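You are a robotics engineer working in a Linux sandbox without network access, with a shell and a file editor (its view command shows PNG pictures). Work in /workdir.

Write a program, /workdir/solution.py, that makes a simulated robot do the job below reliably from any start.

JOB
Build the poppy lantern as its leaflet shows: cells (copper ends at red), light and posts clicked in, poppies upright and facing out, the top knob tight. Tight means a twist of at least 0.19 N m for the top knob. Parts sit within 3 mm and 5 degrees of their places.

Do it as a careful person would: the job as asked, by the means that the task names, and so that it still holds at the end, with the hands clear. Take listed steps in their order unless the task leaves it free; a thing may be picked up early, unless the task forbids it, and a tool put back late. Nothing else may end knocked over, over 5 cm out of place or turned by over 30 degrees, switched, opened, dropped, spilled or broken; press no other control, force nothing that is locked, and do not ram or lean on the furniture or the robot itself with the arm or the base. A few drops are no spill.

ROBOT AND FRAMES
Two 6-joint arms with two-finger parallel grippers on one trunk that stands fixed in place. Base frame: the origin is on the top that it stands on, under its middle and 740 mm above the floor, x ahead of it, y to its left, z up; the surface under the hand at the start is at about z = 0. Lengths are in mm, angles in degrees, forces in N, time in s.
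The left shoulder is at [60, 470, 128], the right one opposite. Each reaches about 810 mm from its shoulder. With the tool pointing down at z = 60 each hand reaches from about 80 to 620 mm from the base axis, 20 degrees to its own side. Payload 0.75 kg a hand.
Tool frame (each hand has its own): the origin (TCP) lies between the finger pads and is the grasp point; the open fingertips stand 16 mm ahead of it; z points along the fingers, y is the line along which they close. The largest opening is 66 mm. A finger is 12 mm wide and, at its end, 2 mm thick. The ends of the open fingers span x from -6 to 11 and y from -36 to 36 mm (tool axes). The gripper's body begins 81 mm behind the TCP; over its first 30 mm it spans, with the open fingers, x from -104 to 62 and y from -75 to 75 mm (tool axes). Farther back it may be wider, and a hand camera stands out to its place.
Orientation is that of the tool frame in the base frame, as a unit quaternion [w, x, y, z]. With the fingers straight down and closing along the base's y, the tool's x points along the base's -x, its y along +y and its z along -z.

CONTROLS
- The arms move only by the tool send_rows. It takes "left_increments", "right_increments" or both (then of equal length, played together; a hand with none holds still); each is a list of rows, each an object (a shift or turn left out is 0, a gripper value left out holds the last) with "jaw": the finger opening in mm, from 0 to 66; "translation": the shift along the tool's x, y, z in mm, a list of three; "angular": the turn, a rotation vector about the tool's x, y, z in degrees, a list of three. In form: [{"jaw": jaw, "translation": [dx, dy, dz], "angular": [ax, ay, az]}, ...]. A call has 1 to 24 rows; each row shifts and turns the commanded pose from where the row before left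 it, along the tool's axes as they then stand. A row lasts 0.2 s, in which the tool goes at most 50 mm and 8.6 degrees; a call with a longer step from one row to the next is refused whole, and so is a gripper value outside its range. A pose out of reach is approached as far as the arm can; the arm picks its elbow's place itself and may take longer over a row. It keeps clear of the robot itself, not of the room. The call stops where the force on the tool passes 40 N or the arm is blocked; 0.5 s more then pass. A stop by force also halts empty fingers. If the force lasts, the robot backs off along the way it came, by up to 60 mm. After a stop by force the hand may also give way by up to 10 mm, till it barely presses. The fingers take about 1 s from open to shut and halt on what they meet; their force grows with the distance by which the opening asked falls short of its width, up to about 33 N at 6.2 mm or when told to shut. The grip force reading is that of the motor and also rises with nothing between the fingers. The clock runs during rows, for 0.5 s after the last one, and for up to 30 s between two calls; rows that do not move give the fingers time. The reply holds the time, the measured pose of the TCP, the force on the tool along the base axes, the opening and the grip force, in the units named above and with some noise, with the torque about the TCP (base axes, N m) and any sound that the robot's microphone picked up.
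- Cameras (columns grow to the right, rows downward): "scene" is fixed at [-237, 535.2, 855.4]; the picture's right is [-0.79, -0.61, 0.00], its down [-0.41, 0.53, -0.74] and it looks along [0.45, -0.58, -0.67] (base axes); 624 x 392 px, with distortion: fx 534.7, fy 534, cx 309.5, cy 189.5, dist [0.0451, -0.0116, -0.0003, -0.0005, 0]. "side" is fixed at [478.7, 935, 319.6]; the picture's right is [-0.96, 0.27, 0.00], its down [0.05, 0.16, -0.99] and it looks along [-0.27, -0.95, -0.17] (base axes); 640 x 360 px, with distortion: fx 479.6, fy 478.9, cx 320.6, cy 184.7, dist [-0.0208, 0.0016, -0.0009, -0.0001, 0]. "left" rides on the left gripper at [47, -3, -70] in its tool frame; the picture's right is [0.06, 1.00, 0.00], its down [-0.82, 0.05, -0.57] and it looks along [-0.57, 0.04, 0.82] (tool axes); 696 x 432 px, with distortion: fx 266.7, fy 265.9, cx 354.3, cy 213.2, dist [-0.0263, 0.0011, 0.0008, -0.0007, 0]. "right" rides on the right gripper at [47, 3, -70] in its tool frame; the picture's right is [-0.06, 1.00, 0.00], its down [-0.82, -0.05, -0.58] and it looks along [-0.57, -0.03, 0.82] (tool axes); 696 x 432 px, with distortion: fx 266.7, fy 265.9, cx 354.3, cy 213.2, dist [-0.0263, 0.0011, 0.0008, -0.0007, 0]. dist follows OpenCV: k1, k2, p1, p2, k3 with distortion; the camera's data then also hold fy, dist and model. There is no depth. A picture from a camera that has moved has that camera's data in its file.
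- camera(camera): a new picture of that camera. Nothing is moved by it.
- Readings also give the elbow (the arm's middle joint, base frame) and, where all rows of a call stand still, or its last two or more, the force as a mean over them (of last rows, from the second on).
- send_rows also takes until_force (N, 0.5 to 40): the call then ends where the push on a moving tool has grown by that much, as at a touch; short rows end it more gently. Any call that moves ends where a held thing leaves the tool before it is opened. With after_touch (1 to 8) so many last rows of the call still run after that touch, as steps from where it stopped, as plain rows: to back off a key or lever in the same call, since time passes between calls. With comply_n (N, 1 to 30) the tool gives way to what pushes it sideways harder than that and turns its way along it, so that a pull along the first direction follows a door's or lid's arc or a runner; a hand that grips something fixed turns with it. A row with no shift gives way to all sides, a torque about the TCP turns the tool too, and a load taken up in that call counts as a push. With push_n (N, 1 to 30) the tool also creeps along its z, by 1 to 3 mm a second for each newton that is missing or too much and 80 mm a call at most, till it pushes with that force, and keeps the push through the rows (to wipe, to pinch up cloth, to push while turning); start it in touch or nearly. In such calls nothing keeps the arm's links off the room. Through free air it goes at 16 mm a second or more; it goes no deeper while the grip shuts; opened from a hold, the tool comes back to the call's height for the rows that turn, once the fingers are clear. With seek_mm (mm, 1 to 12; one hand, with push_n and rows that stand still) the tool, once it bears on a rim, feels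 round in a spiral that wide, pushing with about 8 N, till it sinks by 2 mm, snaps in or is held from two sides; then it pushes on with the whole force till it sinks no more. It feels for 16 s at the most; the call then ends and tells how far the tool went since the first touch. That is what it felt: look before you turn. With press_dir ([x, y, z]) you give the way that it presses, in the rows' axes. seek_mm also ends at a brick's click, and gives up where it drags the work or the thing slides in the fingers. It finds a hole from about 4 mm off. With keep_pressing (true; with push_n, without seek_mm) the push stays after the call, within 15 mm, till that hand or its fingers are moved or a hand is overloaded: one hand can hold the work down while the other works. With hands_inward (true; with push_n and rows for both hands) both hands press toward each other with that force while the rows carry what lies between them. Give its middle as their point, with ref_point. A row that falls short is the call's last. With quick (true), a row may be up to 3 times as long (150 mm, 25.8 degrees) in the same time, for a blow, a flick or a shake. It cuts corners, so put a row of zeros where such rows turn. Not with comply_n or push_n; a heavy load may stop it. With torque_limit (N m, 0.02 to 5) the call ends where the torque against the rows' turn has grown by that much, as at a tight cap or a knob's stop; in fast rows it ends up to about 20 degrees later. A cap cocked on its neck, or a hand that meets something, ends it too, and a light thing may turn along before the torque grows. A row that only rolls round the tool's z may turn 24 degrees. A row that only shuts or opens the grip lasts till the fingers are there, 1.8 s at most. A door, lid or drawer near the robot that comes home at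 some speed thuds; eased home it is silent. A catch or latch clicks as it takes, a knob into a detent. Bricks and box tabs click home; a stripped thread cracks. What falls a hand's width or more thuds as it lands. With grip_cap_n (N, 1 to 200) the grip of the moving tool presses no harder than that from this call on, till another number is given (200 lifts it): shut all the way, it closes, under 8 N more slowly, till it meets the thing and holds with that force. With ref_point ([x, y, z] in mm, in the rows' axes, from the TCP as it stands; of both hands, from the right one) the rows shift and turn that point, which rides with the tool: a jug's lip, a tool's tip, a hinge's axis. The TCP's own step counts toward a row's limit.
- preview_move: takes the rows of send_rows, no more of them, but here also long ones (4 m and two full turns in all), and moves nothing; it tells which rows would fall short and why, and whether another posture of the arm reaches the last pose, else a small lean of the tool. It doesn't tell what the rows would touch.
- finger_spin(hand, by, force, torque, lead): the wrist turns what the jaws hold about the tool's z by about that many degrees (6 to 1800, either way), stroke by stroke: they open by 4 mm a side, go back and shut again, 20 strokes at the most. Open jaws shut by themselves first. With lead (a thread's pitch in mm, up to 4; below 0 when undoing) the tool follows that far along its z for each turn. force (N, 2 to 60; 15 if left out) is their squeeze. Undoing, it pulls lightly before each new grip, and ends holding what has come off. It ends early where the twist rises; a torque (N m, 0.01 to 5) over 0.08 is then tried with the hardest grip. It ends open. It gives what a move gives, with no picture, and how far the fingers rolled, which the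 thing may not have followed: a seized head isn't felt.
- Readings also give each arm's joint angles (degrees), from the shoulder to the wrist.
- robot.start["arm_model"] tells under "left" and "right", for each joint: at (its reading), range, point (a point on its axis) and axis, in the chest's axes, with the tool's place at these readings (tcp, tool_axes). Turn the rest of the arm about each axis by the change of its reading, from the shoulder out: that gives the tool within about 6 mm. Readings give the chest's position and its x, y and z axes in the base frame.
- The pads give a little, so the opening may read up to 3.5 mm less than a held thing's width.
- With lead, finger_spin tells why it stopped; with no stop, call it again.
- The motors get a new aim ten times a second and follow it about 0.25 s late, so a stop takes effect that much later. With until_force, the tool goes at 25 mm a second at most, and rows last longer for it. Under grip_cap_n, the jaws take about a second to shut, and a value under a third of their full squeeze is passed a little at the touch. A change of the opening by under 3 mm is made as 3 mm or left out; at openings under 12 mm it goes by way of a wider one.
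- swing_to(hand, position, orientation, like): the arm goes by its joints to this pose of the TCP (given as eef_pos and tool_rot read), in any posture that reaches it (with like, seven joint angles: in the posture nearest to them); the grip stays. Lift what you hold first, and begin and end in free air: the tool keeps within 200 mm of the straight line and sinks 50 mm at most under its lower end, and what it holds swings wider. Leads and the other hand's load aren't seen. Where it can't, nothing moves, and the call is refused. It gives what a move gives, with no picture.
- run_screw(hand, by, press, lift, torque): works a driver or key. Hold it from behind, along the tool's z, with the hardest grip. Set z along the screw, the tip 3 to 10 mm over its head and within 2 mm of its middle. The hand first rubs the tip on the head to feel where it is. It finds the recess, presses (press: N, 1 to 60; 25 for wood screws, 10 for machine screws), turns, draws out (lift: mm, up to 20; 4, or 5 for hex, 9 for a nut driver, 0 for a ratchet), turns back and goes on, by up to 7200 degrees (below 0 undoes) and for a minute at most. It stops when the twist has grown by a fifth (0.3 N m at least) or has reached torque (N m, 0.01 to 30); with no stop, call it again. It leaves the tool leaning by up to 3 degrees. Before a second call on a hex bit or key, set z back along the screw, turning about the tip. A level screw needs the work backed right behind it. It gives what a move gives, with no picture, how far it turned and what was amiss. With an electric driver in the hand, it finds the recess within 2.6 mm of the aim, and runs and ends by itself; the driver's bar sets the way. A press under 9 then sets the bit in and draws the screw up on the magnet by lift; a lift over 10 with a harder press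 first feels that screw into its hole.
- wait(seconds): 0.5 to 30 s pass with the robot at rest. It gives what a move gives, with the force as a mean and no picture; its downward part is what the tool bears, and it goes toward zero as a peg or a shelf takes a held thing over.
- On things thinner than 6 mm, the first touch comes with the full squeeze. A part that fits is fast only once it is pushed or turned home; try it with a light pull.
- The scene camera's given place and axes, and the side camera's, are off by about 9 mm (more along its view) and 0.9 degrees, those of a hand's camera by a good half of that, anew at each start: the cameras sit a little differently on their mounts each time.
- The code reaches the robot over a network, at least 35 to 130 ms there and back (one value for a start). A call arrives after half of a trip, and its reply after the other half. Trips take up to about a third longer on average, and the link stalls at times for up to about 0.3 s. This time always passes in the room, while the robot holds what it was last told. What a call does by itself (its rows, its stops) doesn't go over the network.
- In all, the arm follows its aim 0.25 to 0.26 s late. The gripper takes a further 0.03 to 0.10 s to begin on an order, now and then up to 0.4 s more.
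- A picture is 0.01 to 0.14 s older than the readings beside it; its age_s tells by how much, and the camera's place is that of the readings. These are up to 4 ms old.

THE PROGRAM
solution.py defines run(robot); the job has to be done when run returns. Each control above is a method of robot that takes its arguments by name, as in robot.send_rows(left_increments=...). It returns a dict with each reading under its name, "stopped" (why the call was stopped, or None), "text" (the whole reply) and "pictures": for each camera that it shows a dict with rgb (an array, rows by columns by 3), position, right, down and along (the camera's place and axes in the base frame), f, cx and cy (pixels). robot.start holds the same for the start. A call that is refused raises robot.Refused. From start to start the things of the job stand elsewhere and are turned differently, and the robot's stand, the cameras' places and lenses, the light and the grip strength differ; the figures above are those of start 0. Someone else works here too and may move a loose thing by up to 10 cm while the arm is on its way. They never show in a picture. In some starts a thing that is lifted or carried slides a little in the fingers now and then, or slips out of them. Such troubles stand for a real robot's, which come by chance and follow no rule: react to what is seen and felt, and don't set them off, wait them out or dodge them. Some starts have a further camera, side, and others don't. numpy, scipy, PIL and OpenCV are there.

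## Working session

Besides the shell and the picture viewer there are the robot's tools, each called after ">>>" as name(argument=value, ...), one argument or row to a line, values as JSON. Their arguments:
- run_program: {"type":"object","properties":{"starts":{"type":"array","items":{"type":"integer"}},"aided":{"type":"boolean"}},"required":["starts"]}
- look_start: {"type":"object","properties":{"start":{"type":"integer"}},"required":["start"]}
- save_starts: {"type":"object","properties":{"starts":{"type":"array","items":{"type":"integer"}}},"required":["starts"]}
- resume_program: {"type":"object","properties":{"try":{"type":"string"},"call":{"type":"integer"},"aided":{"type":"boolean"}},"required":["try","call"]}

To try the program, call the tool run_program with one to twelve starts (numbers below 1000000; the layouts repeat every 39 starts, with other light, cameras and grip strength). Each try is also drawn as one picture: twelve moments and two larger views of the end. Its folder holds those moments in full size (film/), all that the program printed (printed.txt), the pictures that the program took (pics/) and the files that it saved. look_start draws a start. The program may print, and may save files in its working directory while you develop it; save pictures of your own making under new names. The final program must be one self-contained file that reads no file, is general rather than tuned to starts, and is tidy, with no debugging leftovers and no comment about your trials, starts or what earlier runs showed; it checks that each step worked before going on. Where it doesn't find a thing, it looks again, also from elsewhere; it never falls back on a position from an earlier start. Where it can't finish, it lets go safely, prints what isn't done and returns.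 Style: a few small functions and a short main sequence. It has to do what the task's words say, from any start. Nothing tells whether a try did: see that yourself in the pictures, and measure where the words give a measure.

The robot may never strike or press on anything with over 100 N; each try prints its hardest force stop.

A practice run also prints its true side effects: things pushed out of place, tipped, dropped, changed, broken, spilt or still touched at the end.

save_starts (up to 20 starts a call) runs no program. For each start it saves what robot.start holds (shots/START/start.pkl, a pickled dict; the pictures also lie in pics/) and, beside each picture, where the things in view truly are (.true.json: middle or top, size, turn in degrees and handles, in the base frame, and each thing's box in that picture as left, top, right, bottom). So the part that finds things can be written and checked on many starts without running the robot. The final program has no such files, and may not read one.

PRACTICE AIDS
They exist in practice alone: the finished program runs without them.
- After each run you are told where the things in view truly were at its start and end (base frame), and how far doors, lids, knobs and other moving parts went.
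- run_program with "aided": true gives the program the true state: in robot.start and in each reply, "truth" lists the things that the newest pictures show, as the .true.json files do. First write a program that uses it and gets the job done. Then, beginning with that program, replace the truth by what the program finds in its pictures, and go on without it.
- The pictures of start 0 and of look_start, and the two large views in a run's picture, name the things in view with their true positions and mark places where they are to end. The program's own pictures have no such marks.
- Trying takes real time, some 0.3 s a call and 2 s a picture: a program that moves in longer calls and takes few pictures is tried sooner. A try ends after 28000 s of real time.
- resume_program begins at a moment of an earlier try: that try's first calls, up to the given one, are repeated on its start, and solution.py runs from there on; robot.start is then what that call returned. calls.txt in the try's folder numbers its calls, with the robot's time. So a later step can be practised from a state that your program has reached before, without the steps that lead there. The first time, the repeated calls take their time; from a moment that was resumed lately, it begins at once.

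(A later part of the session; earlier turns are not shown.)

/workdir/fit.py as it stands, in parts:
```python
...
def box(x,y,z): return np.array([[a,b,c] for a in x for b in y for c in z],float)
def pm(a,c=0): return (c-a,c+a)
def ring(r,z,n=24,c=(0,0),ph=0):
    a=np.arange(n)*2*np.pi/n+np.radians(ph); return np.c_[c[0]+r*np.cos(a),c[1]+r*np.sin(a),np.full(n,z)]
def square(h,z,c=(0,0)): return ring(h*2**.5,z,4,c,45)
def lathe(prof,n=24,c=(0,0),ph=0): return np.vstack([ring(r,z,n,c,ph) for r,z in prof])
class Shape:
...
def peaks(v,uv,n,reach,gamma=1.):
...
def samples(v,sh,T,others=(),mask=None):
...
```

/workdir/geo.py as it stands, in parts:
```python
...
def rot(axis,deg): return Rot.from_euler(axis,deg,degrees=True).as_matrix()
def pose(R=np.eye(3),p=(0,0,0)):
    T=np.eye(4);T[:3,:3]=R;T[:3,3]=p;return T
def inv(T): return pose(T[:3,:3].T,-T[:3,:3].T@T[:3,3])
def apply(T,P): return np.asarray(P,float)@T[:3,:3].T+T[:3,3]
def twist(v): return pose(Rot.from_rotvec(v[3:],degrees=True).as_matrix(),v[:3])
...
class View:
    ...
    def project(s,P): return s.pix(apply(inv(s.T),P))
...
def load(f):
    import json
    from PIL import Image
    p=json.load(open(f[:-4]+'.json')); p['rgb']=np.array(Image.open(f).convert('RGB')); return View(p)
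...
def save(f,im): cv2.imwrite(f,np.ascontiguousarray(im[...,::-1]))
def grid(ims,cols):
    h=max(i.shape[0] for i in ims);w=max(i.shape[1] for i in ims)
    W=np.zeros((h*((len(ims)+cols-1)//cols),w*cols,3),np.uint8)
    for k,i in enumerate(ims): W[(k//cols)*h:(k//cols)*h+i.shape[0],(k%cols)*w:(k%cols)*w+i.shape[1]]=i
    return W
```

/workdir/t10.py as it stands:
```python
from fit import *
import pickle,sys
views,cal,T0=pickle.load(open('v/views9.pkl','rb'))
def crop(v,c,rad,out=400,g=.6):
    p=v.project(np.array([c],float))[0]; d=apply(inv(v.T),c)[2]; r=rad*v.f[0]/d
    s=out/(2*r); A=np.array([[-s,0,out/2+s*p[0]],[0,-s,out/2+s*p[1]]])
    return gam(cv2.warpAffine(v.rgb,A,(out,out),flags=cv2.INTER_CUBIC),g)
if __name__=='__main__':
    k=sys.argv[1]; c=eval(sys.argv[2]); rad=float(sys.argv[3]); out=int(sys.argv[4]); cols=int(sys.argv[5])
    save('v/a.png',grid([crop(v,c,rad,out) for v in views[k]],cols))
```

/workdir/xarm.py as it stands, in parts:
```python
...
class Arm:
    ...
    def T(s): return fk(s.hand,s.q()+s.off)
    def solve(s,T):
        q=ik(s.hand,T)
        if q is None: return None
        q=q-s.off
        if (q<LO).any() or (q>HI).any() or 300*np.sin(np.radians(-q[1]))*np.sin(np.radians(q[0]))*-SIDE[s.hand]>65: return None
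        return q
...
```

View /workdir/v/a.png

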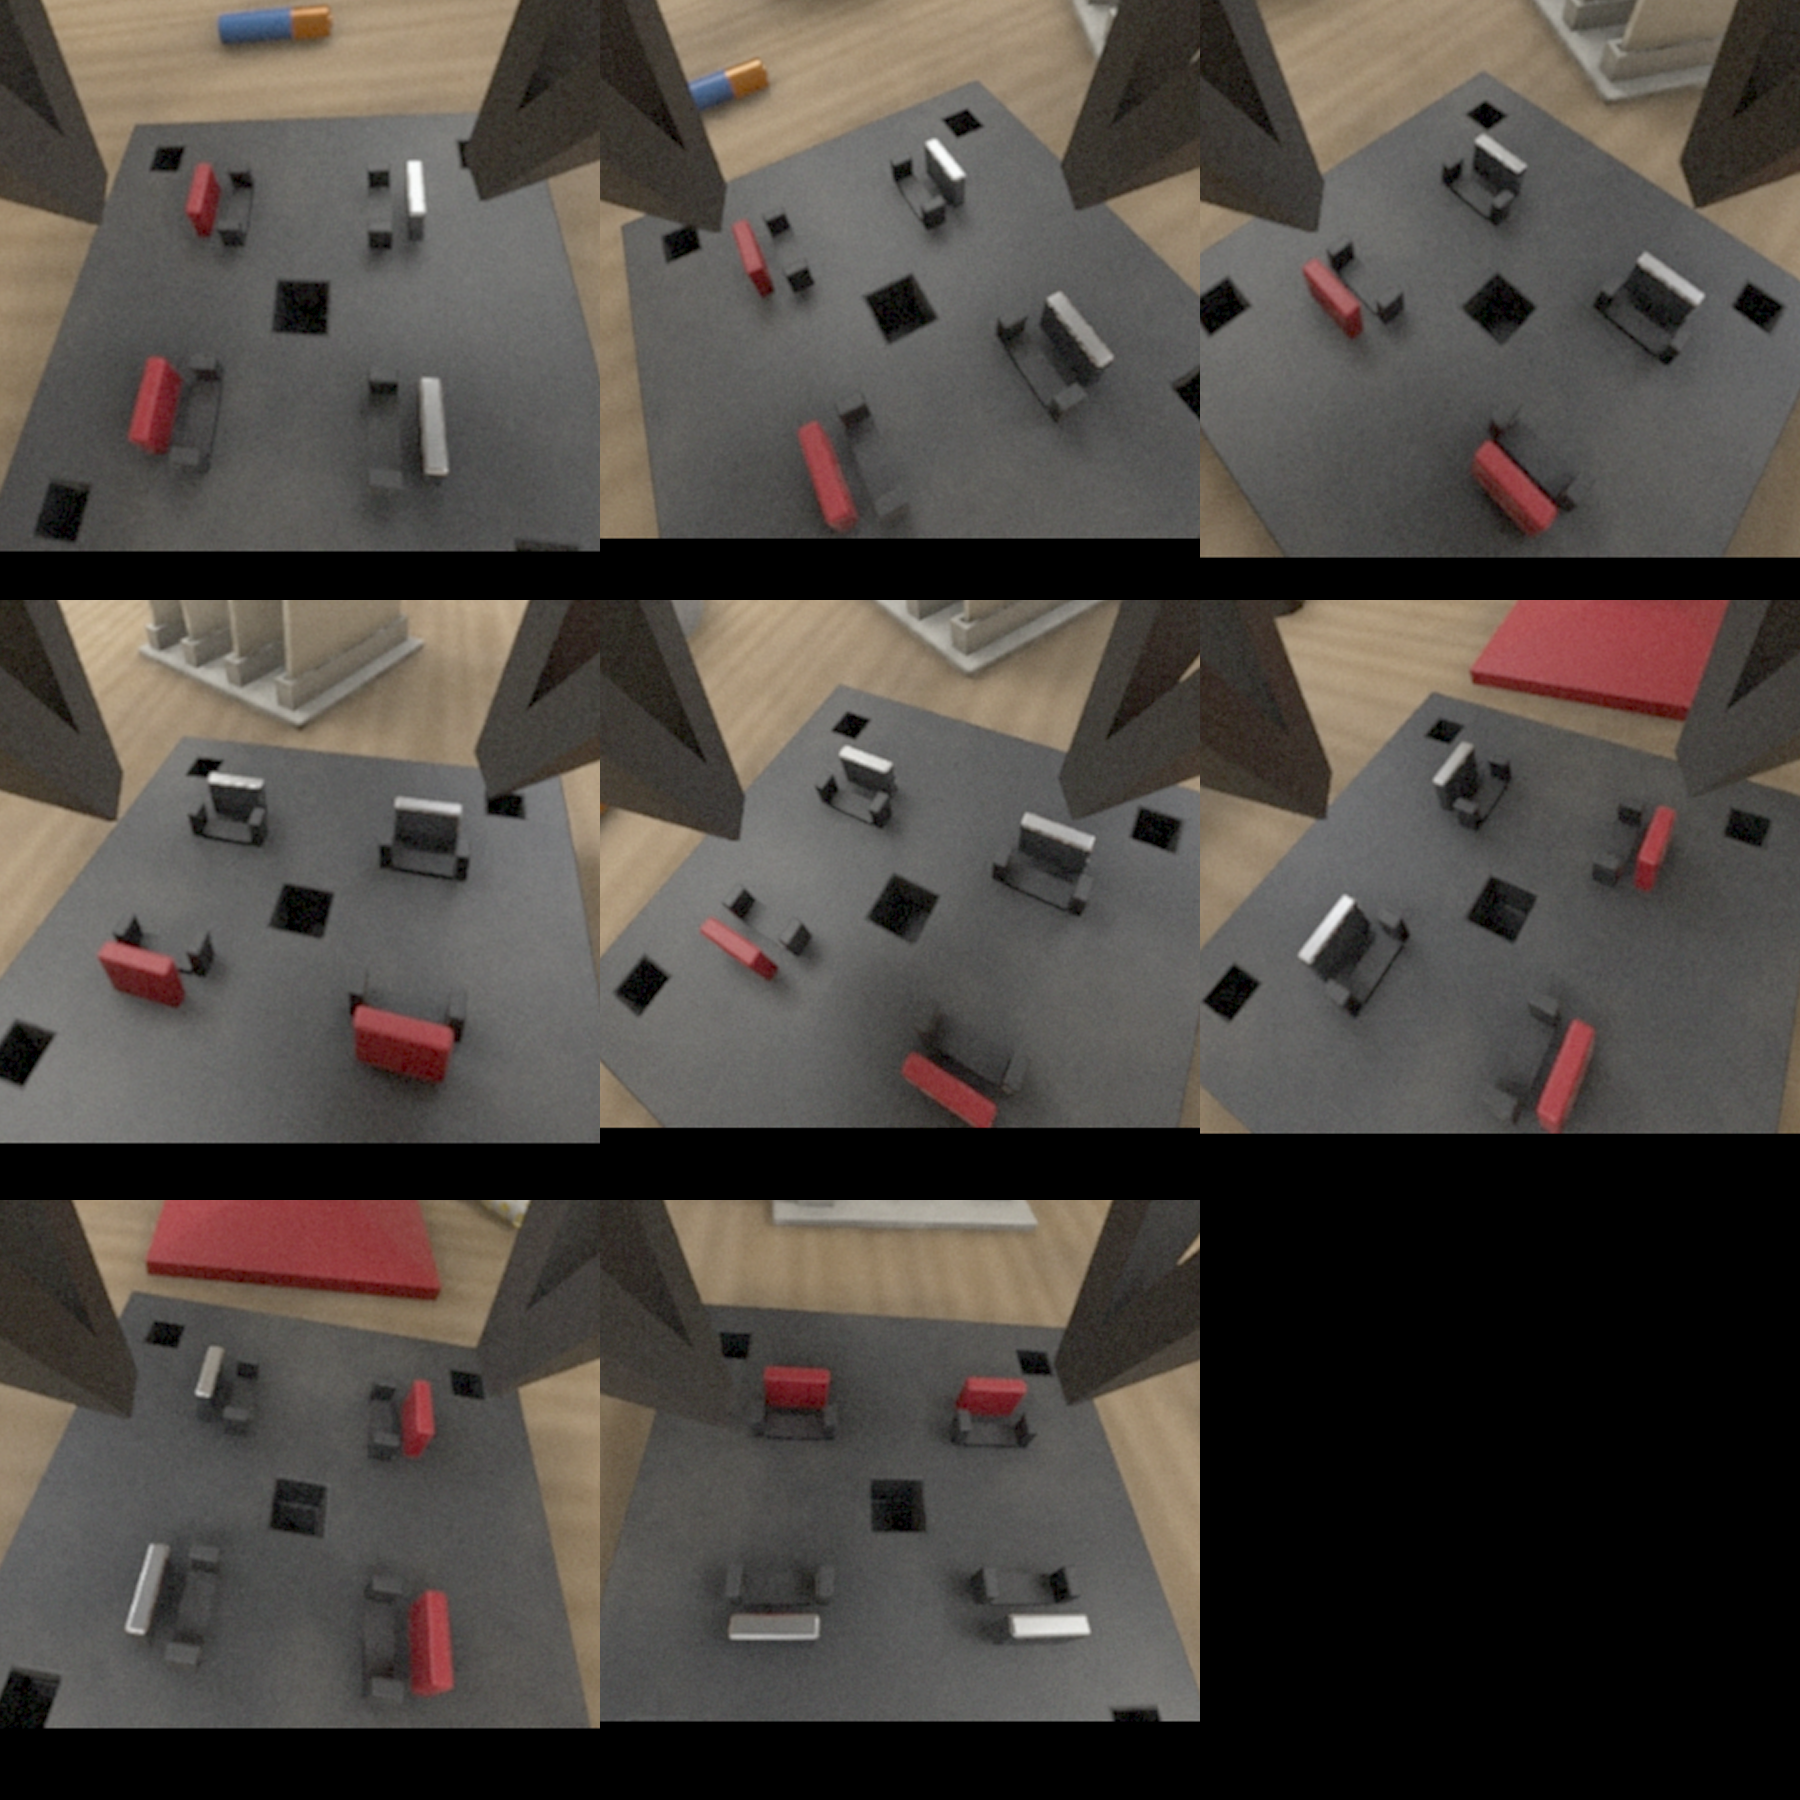

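```bash
cd /workdir && python3 t10.py r_post "[238,-299,95]" 45 500 3 && cp v/a.png v/b.png && python3 t10.py r_stand "[200,-318,45]" 110 480 4
```

```text
(no output)
```

View /workdir/v/b.png

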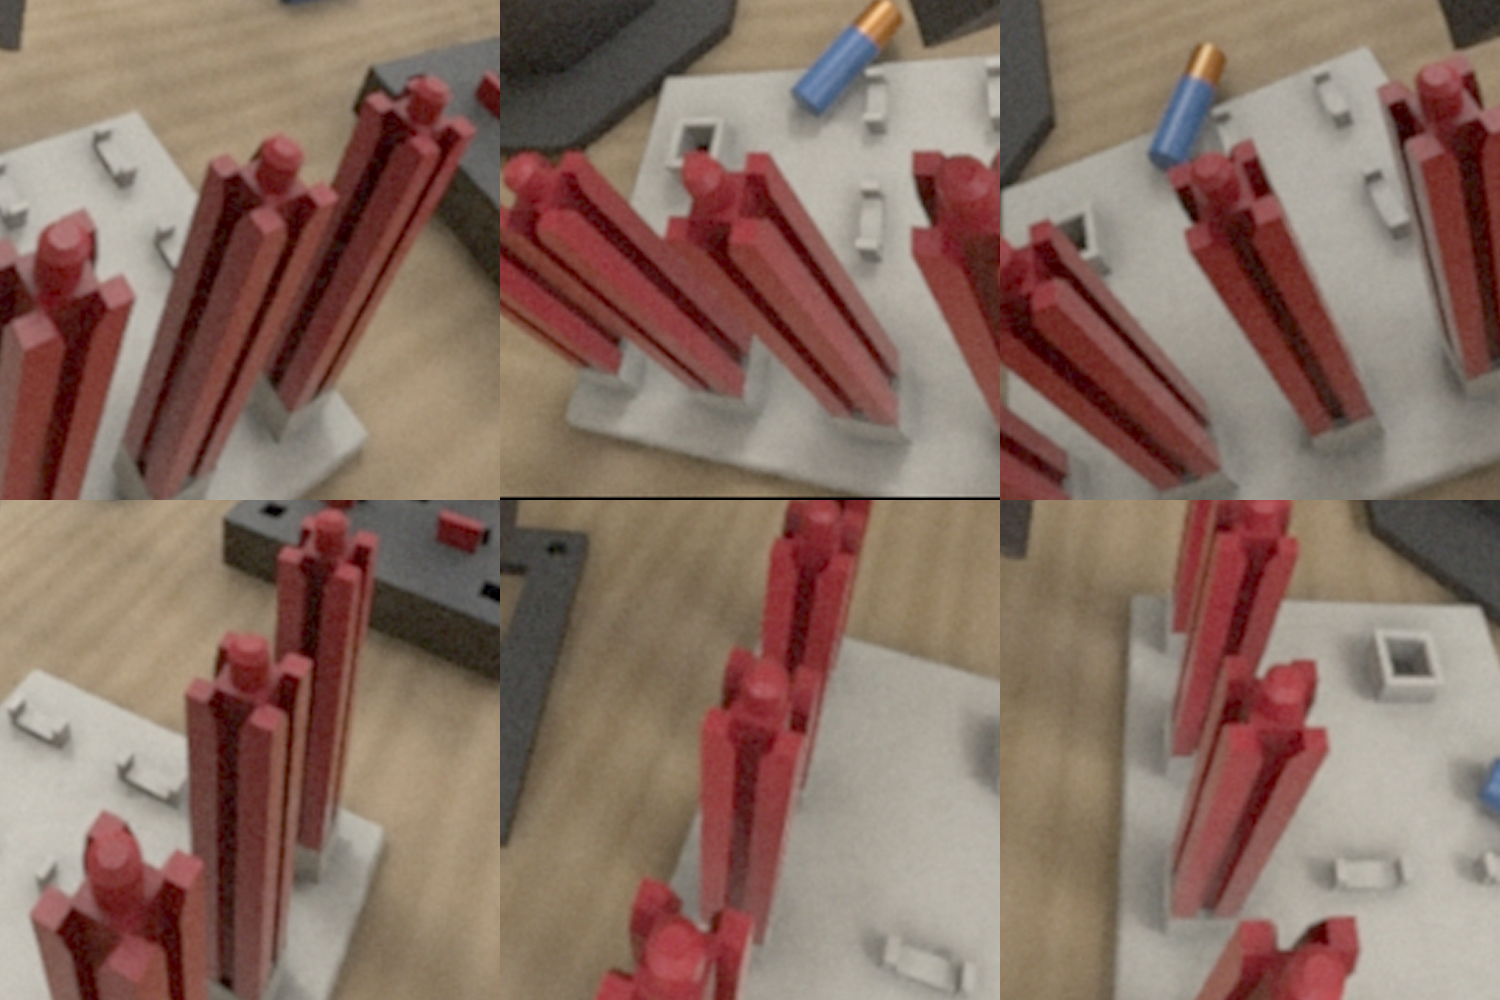

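View /workdir/v/a.png

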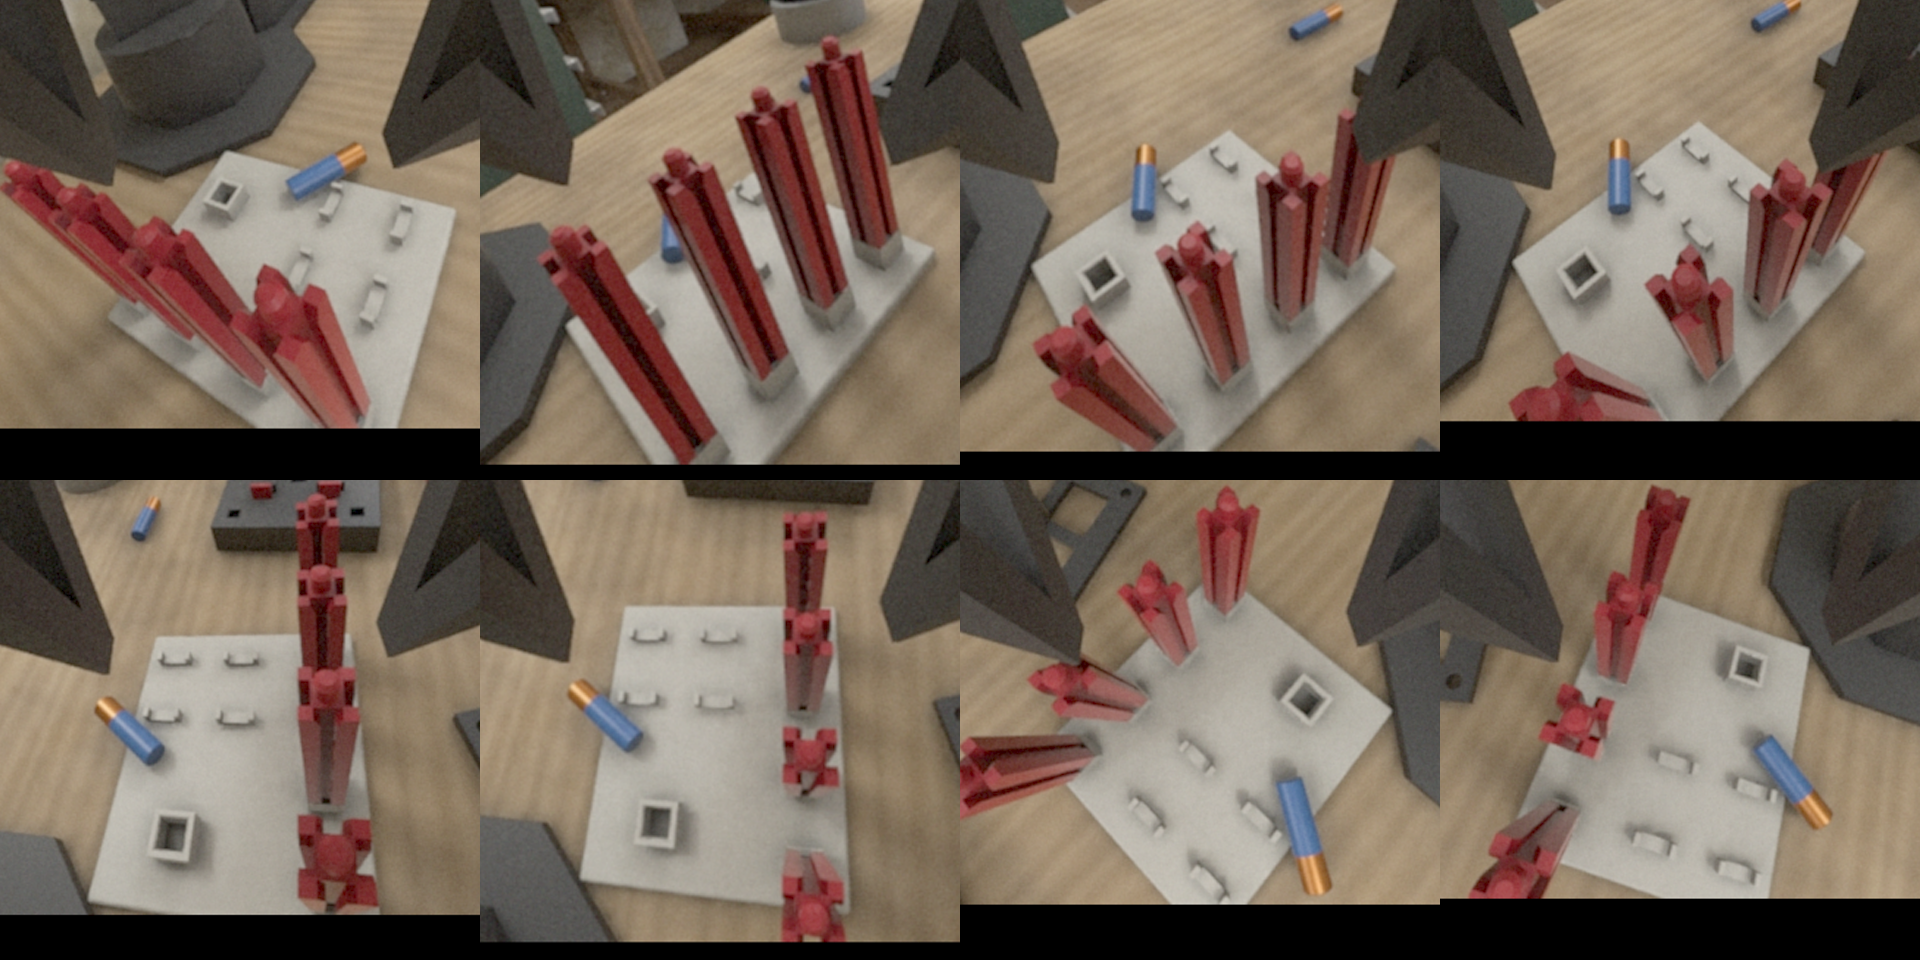

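```bash
cd /workdir && python3 - <<'E'
from t10 import *
A=[crop(v,[373,-337,15],85,400) for v in views['r_frame'][:4]]+[crop(v,[395,-104,20],85,400) for v in views['r_roof'][:4]]
A+=[crop(v,[408,-213,10],48,400,.9) for v in views['r_stick'][:4]]+[crop(v,[374,98,15],30,400,.45) for v in views['l_knob'][:4]]
save('v/a.png',grid(A,4))
save('v/b.png',grid([crop(v,[182,87,50],105,400,.8) for v in views['l_rack'][:8]],4))
E
```

```text
(no output)
```

View /workdir/v/a.png

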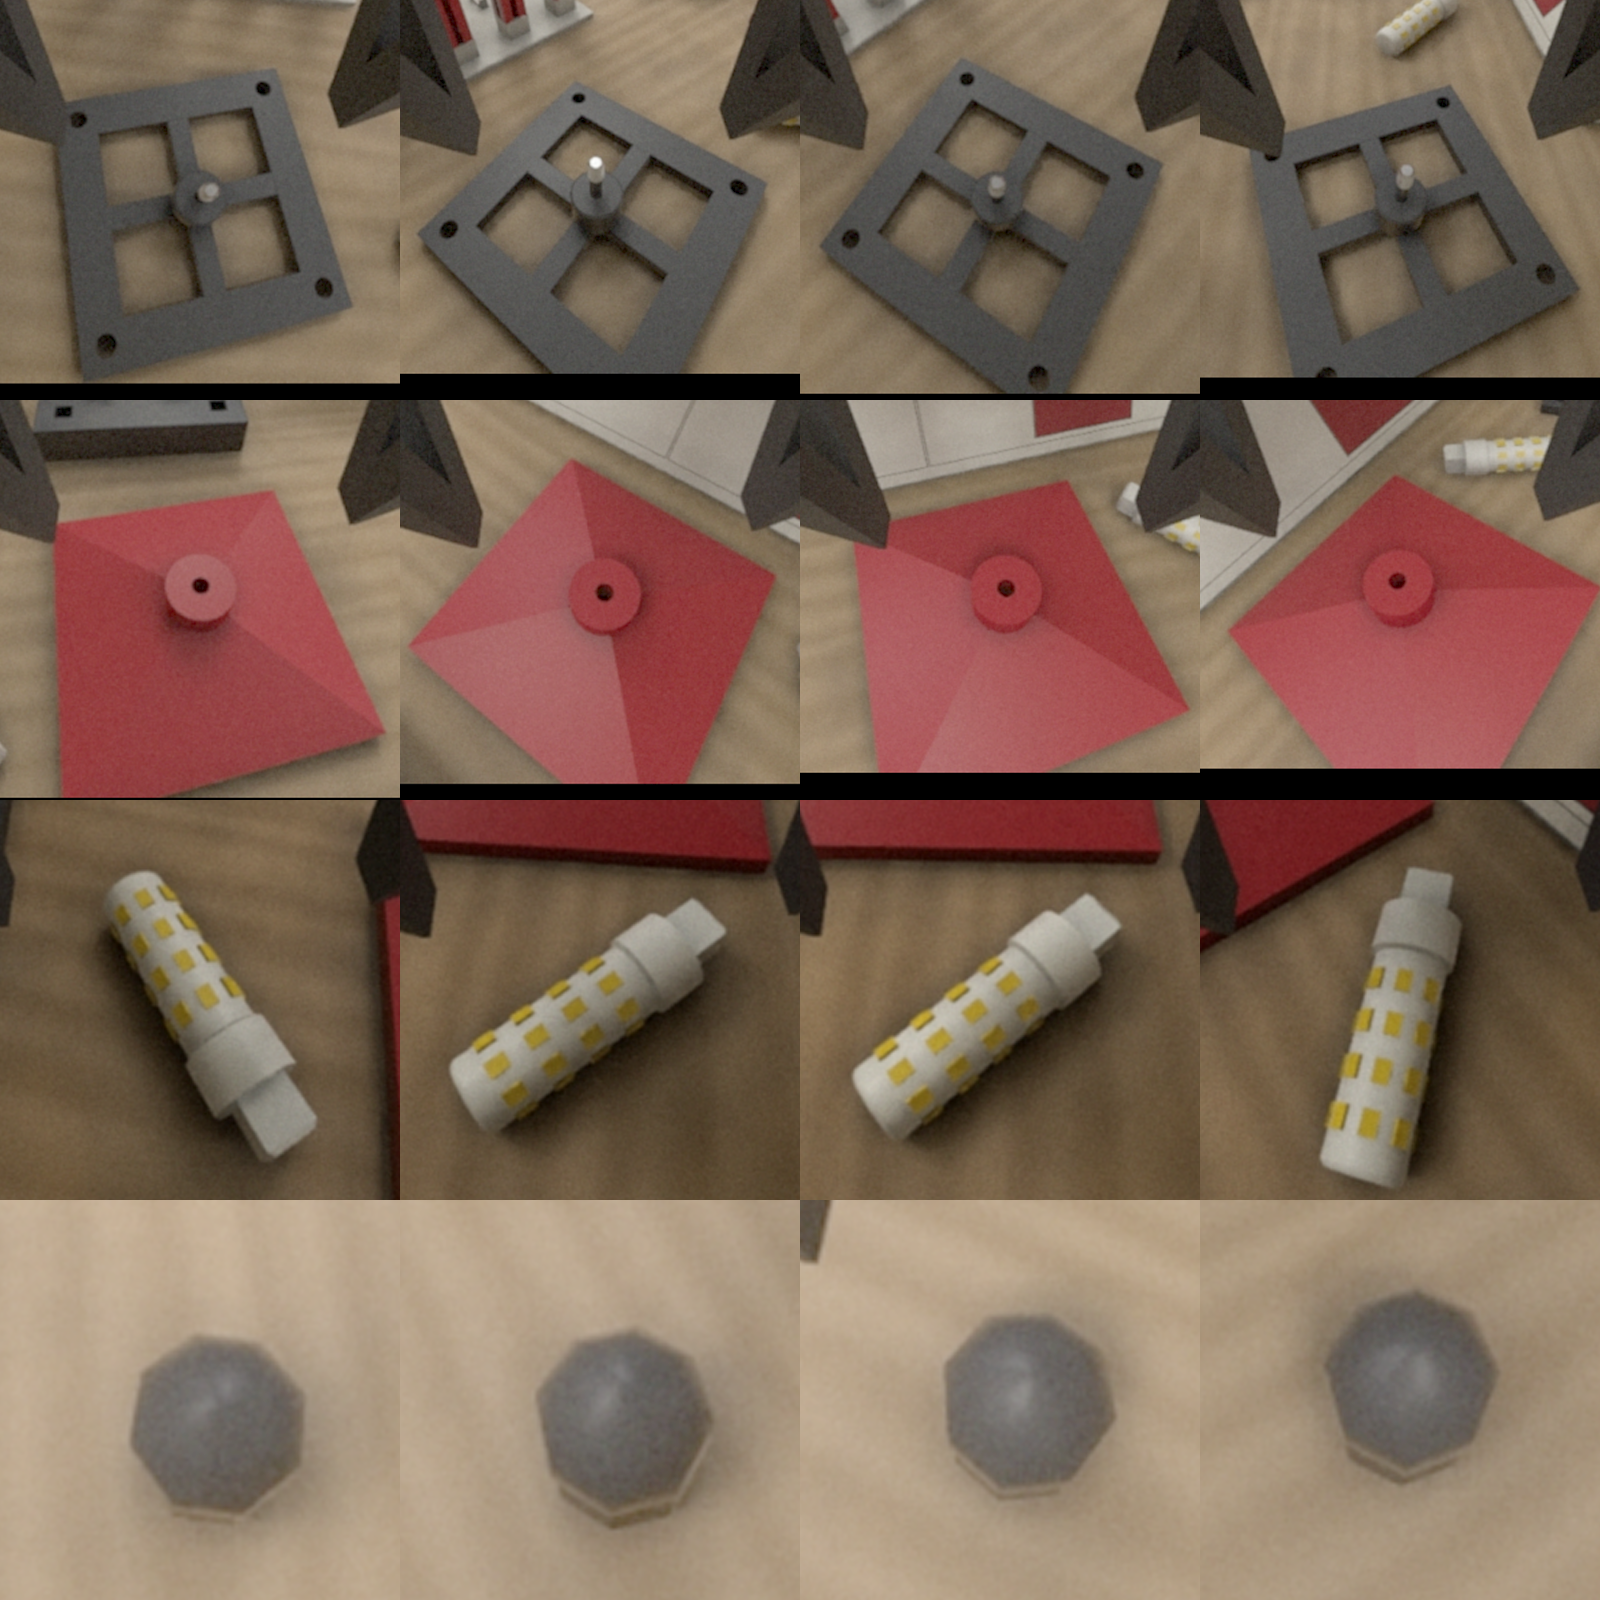

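View /workdir/v/b.png

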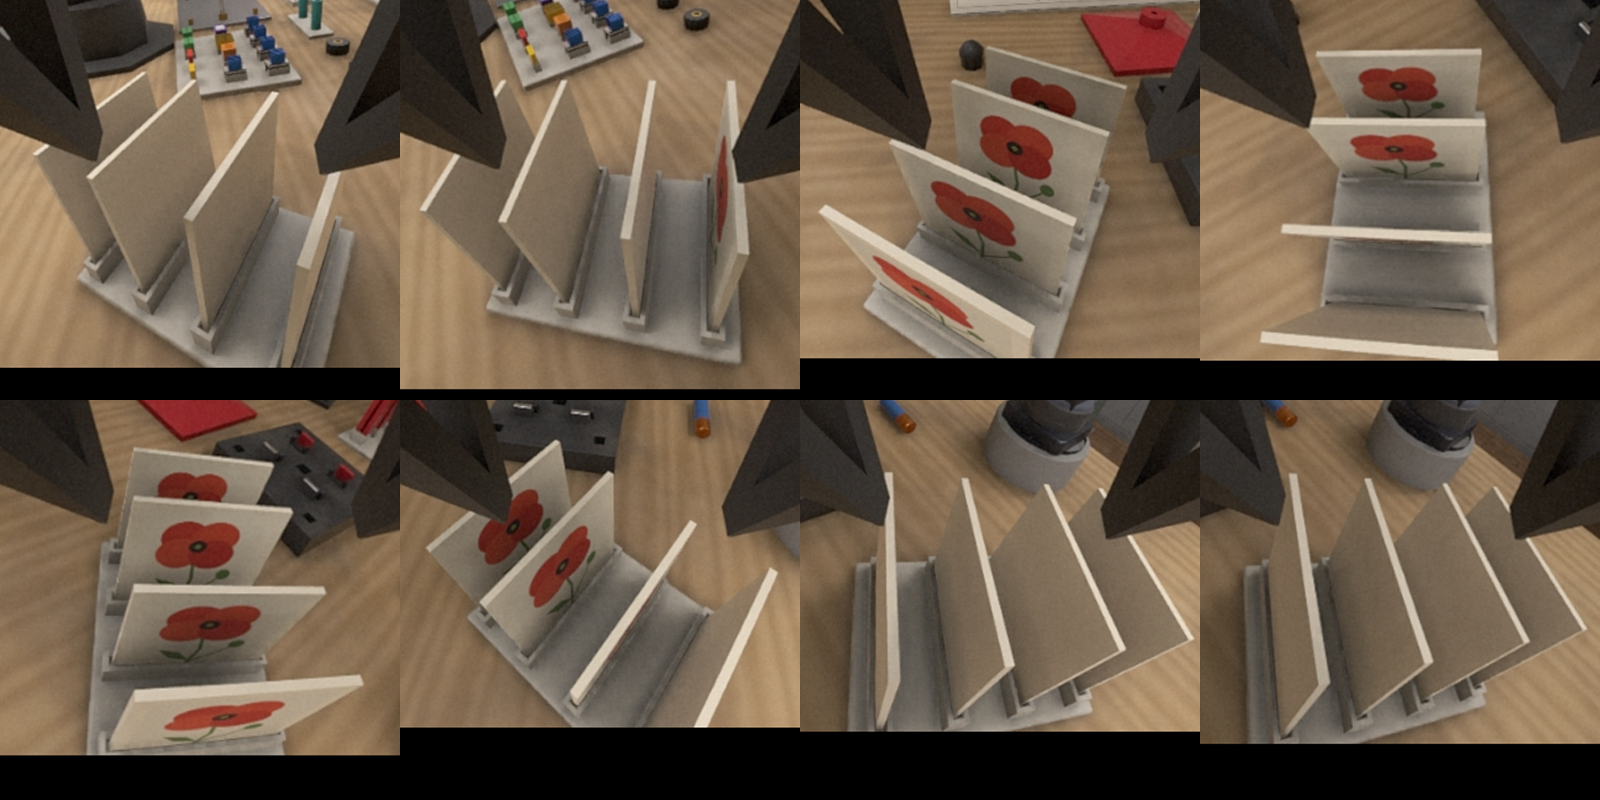

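```bash
cd /workdir && cat > dims.py <<'E'
from fit import *
from t10 import crop
import pickle,sys
np.set_printoptions(suppress=True,linewidth=200,precision=2)
views,cal,TB=pickle.load(open('v/views9.pkl','rb'))
UP=np.array([0,0,1.])
def finger_mask():
    m=np.zeros((432,696),np.uint8)
    cv2.fillPoly(m,[np.array([[0,225],[255,155],[272,200],[195,432],[0,432]]),np.array([[696,205],[423,150],[410,190],[495,432],[696,432]])],1); return m>0
M=finger_mask()
def bind(solids,loops,sh):
    V=np.vstack(list(solids)+[p for p,n in loops]); W=np.zeros((len(sh.P),len(V)))
    own=np.concatenate([np.full(len(p),k) for k,p in enumerate(solids)]+[np.full(len(p),-1) for p,n in loops])
    for i,(p,d,k) in enumerate(zip(sh.P,sh.D,sh.k)):
        t=(V-p)@d; off=np.linalg.norm(V-p-t[:,None]*d,axis=1)+(own!=k)
        a=np.where((off<1e-5)&(t<0),t,-1e9).argmax(); b=np.where((off<1e-5)&(t>0),t,1e9).argmin()
        W[i,a]=t[b]/(t[b]-t[a]); W[i,b]=1-W[i,a]
    return W
def bundle(build,par,T,vs,sigT=(5,5,.1,.1,.1,5),sigV=(.5,.5,.5,.4,.4,.2),reaches=(8,5,3,2,2,1.5,1.5),sigP=2,others=(),step=1.5,mask=M):
    names=list(par); p0=np.array([par[k] for k in names],float); p=p0.copy(); n=len(p); xT=np.zeros(6); xv=np.zeros((len(vs),6))
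    def verts(p): s,l=build(**dict(zip(names,p))); return np.vstack(list(s)+[a for a,b in l])
    for reach in reaches:
        s,l=build(**dict(zip(names,p))); sh=Shape(s,l,step); W=bind(s,l,sh); dP=[W@(verts(p+.01*e)-verts(p)) for e in np.eye(n)]
        Js=[];offs=[];sts=[];ws=[]
        for k,v in enumerate(vs):
            Tk=T@twist(xT)@twist(xv[k]); i,uv,nn,w=samples(v,sh,Tk,others,mask)
            if len(i)<5: continue
            off,st=peaks(v,uv,nn,reach,2.2); J=np.zeros((len(i),n+6+6*len(vs)))
            for m in range(n): J[:,m]=((v.project(apply(Tk,sh.P[i]+dP[m][i]))-uv)*nn).sum(1)*100
            for m,e in enumerate(np.eye(6)): J[:,n+m]=J[:,n+6+6*k+m]=((v.project(apply(Tk@twist(.01*e),sh.P[i]))-uv)*nn).sum(1)*100
            Js.append(J);offs.append(off);sts.append(st);ws.append(w)
        J,off,st,w=np.vstack(Js),np.vstack(offs),np.vstack(sts),np.concatenate(ws)
        x=np.r_[p-p0,xT,xv.ravel()]; sig=np.r_[np.full(n,sigP),sigT,np.tile(sigV,len(vs))]; dx=0*x
        for s_ in np.geomspace(reach/2,max(.5,reach/8),8):
            r=off-(J@dx)[:,None]; l_=st*np.exp(-.5*(r/s_)**2); tot=l_.sum(1); tgt=(l_*off).sum(1)/(tot+1e-9); ww=w*tot/(tot+.25)
            H=(J.T*ww)@J/s_**2/4+np.diag(sig**-2.); dx=np.linalg.solve(H,(J.T*ww)@tgt/s_**2/4-x/sig**2)
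        p+=dx[:n]; xT+=dx[n:n+6]; xv+=dx[n+6:].reshape(-1,6)
    sd=np.sqrt(np.diag(np.linalg.inv(H)))
    print('score %.2f'%(ww.sum()/w.sum()),' '.join('%s=%.2f(%.2f)'%t for t in zip(names,p,sd)),'pose',xT,'views',np.abs(xv).max(0))
    s,l=build(**dict(zip(names,p))); return Shape(s,l,step),[T@twist(xT)@twist(x) for x in xv]
def show(v,sh,T,c,rad,out=500,g=.6,others=()):
    c=apply(T,c); p=v.project(np.array([c],float))[0]; d=apply(inv(v.T),c)[2]; s=out/(2*rad*v.f[0]/d); im=crop(v,c,rad,out,g)
    for q in samples(v,sh,T,others)[1]: cv2.circle(im,tuple(((out/2-s*(q-p))*16).astype(int).tolist()),14,(0,255,0),-1,cv2.LINE_AA,4)
    return im
Q=[(i,j) for i in(-1,1) for j in (-1,1)]
def frame(h,t,hp,hr,wi,wo,hub,hz,sr,sz):
    return [box(pm(h),pm(h),(0,t)),lathe([(hub,t-1),(hub,hz)]),lathe([(sr,hz-1),(sr,sz)],12)],[(ring(hr,t,12,(i*hp,j*hp)),UP) for i,j in Q]+[(square((wo-wi)/2,t,(i*(wo+wi)/2,j*(wo+wi)/2)),UP) for i,j in Q]
def roof(h,t,ap,br,bz,hr):
    return [np.vstack([box(pm(h),pm(h),(0,t)),[[0,0,ap]]]),lathe([(br,10),(br,bz)])],[(ring(hr,bz,12),UP)]
def base(h,z,hp,hh,ch,cx,ct,cy,cw,cz):
    return [box(pm(h),pm(h),(0,z))]+[box(pm(ct,i*cx),pm(cw,j*cy),(z-1,cz)) for i,j in Q],[(square(hh,z,(i*hp,j*hp)),UP) for i,j in Q]+[(square(ch,z),UP)]
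def stick(r,top,cr,c0,c1,f,f0,ch):
    return [lathe([(r,c1-1),(r,top-ch),(r-ch,top)]),lathe([(cr,c0),(cr,c1)]),box(pm(f),pm(f),(f0,c0+1))],[]
if __name__=='__main__':
    A=[]
    vs=views['r_frame']; sh,Ts=bundle(frame,dict(h=56,t=7,hp=46,hr=3.7,wi=5,wo=36,hub=10,hz=22,sr=3,sz=48),pose(rot('z',-166),[373,-337,0]),vs,sigP=3)
    A+=[show(vs[k],sh,Ts[k],[0,0,10],75) for k in (1,3,6)]
    vs=views['r_roof']; sh,Ts=bundle(roof,dict(h=61,t=4,ap=26,br=13,bz=37,hr=3.5),pose(rot('z',-91),[395,-104,0]),vs,sigP=3)
    A+=[show(vs[k],sh,Ts[k],[0,0,10],85) for k in (0,3,4)]
    vs=views['r_clips']+views['r_base']; sh,Ts=bundle(base,dict(h=62,z=26,hp=46,hh=5.2,ch=6.7,cx=27,ct=1.5,cy=27,cw=8,cz=41),TB,vs)
    A+=[show(vs[k],sh,Ts[k],[0,0,26],60) for k in (0,3,6)]
    save('v/a.png',grid(A,3))
E
python3 dims.py
```

```text
score 0.44 h=56.34(0.19) t=6.37(0.58) hp=46.24(0.17) hr=4.34(0.07) wi=4.84(0.04) wo=38.20(0.13) hub=10.42(0.10) hz=23.60(0.62) sr=2.00(0.07) sz=46.72(0.55) pose [ 1.15  0.87  0.01  0.03  0.04 -0.19] views [0.4  0.15 0.45 0.3  0.28 0.05]Traceback (most recent call last):
  File "/workdir/dims.py", line 57, in <module>
    A+=[show(vs[k],sh,Ts[k],[0,0,10],75) for k in (1,3,6)]
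             ~~^^^
IndexError: list index out of range
```

View /workdir/v/a.png

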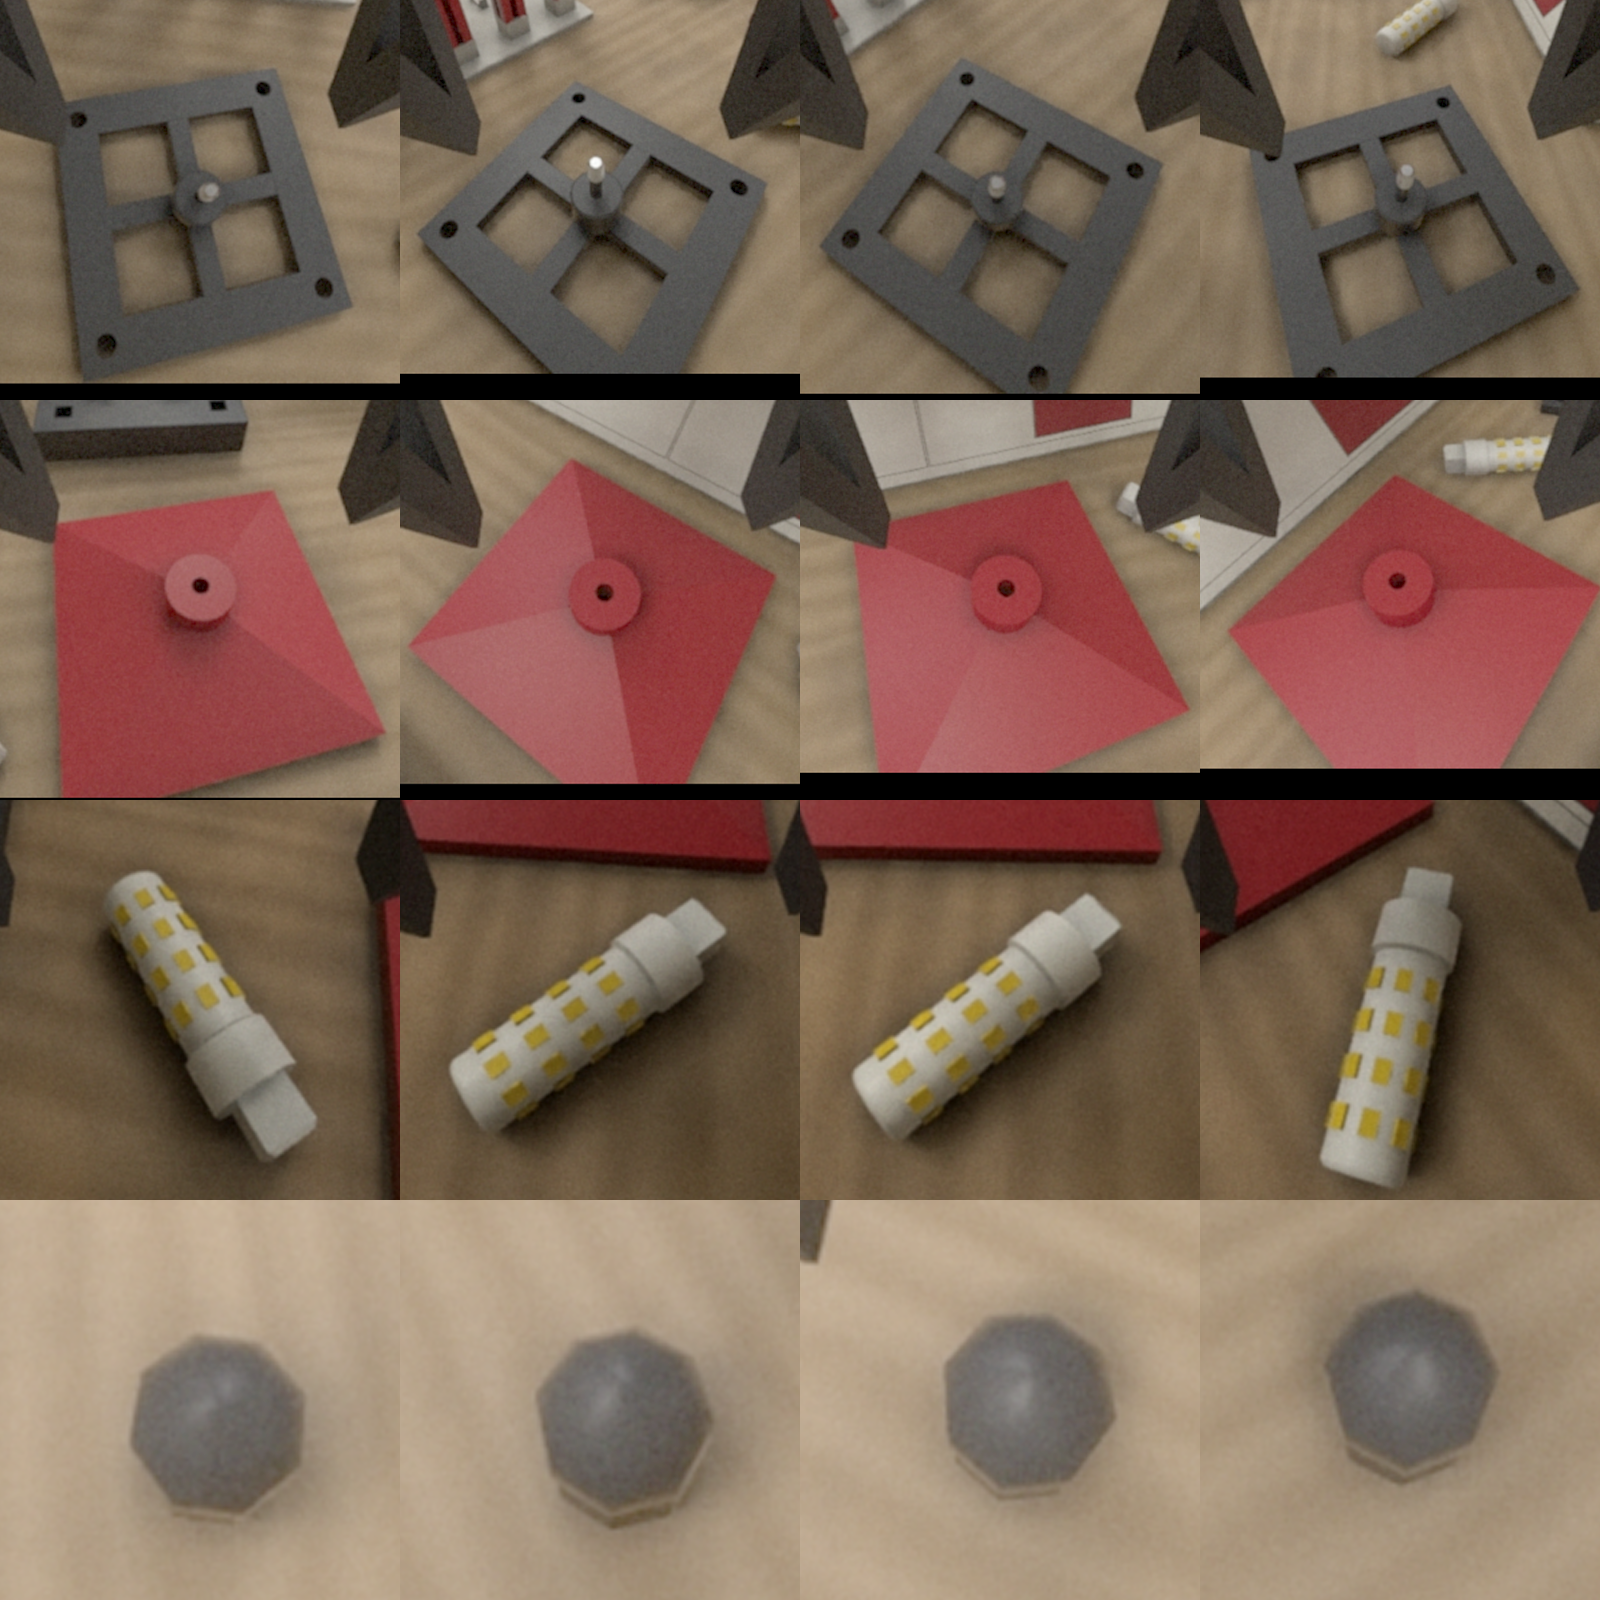

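```bash
cd /workdir && sed -i 's/for k in (1,3,6)\]/for k in (1,3,-1)]/; s/for k in (0,3,4)\]/for k in (0,3,-1)]/' dims.py && python3 dims.py
```

```text
score 0.44 h=56.34(0.19) t=6.37(0.58) hp=46.24(0.17) hr=4.34(0.07) wi=4.84(0.04) wo=38.20(0.13) hub=10.42(0.10) hz=23.60(0.62) sr=2.00(0.07) sz=46.72(0.55) pose [ 1.15  0.87  0.01  0.03  0.04 -0.19] views [0.4  0.15 0.45 0.3  0.28 0.05]
score 0.73 h=61.28(0.24) t=5.81(0.74) ap=26.00(3.00) br=14.09(0.08) bz=34.62(0.66) hr=3.79(0.10) pose [1.34 0.11 0.01 0.03 0.   0.14] views [0.2  0.18 0.48 0.14 0.06 0.01]
score 0.64 h=61.93(0.08) z=26.20(0.24) hp=46.00(0.06) hh=5.26(0.03) ch=6.78(0.03) cx=27.72(0.04) ct=1.68(0.02) cy=26.01(0.05) cw=7.73(0.03) cz=39.16(0.24) pose [ 0.03  0.06  0.01  0.1  -0.08 -0.01] views [1.   0.74 0.8  0.26 0.42 0.16]
```

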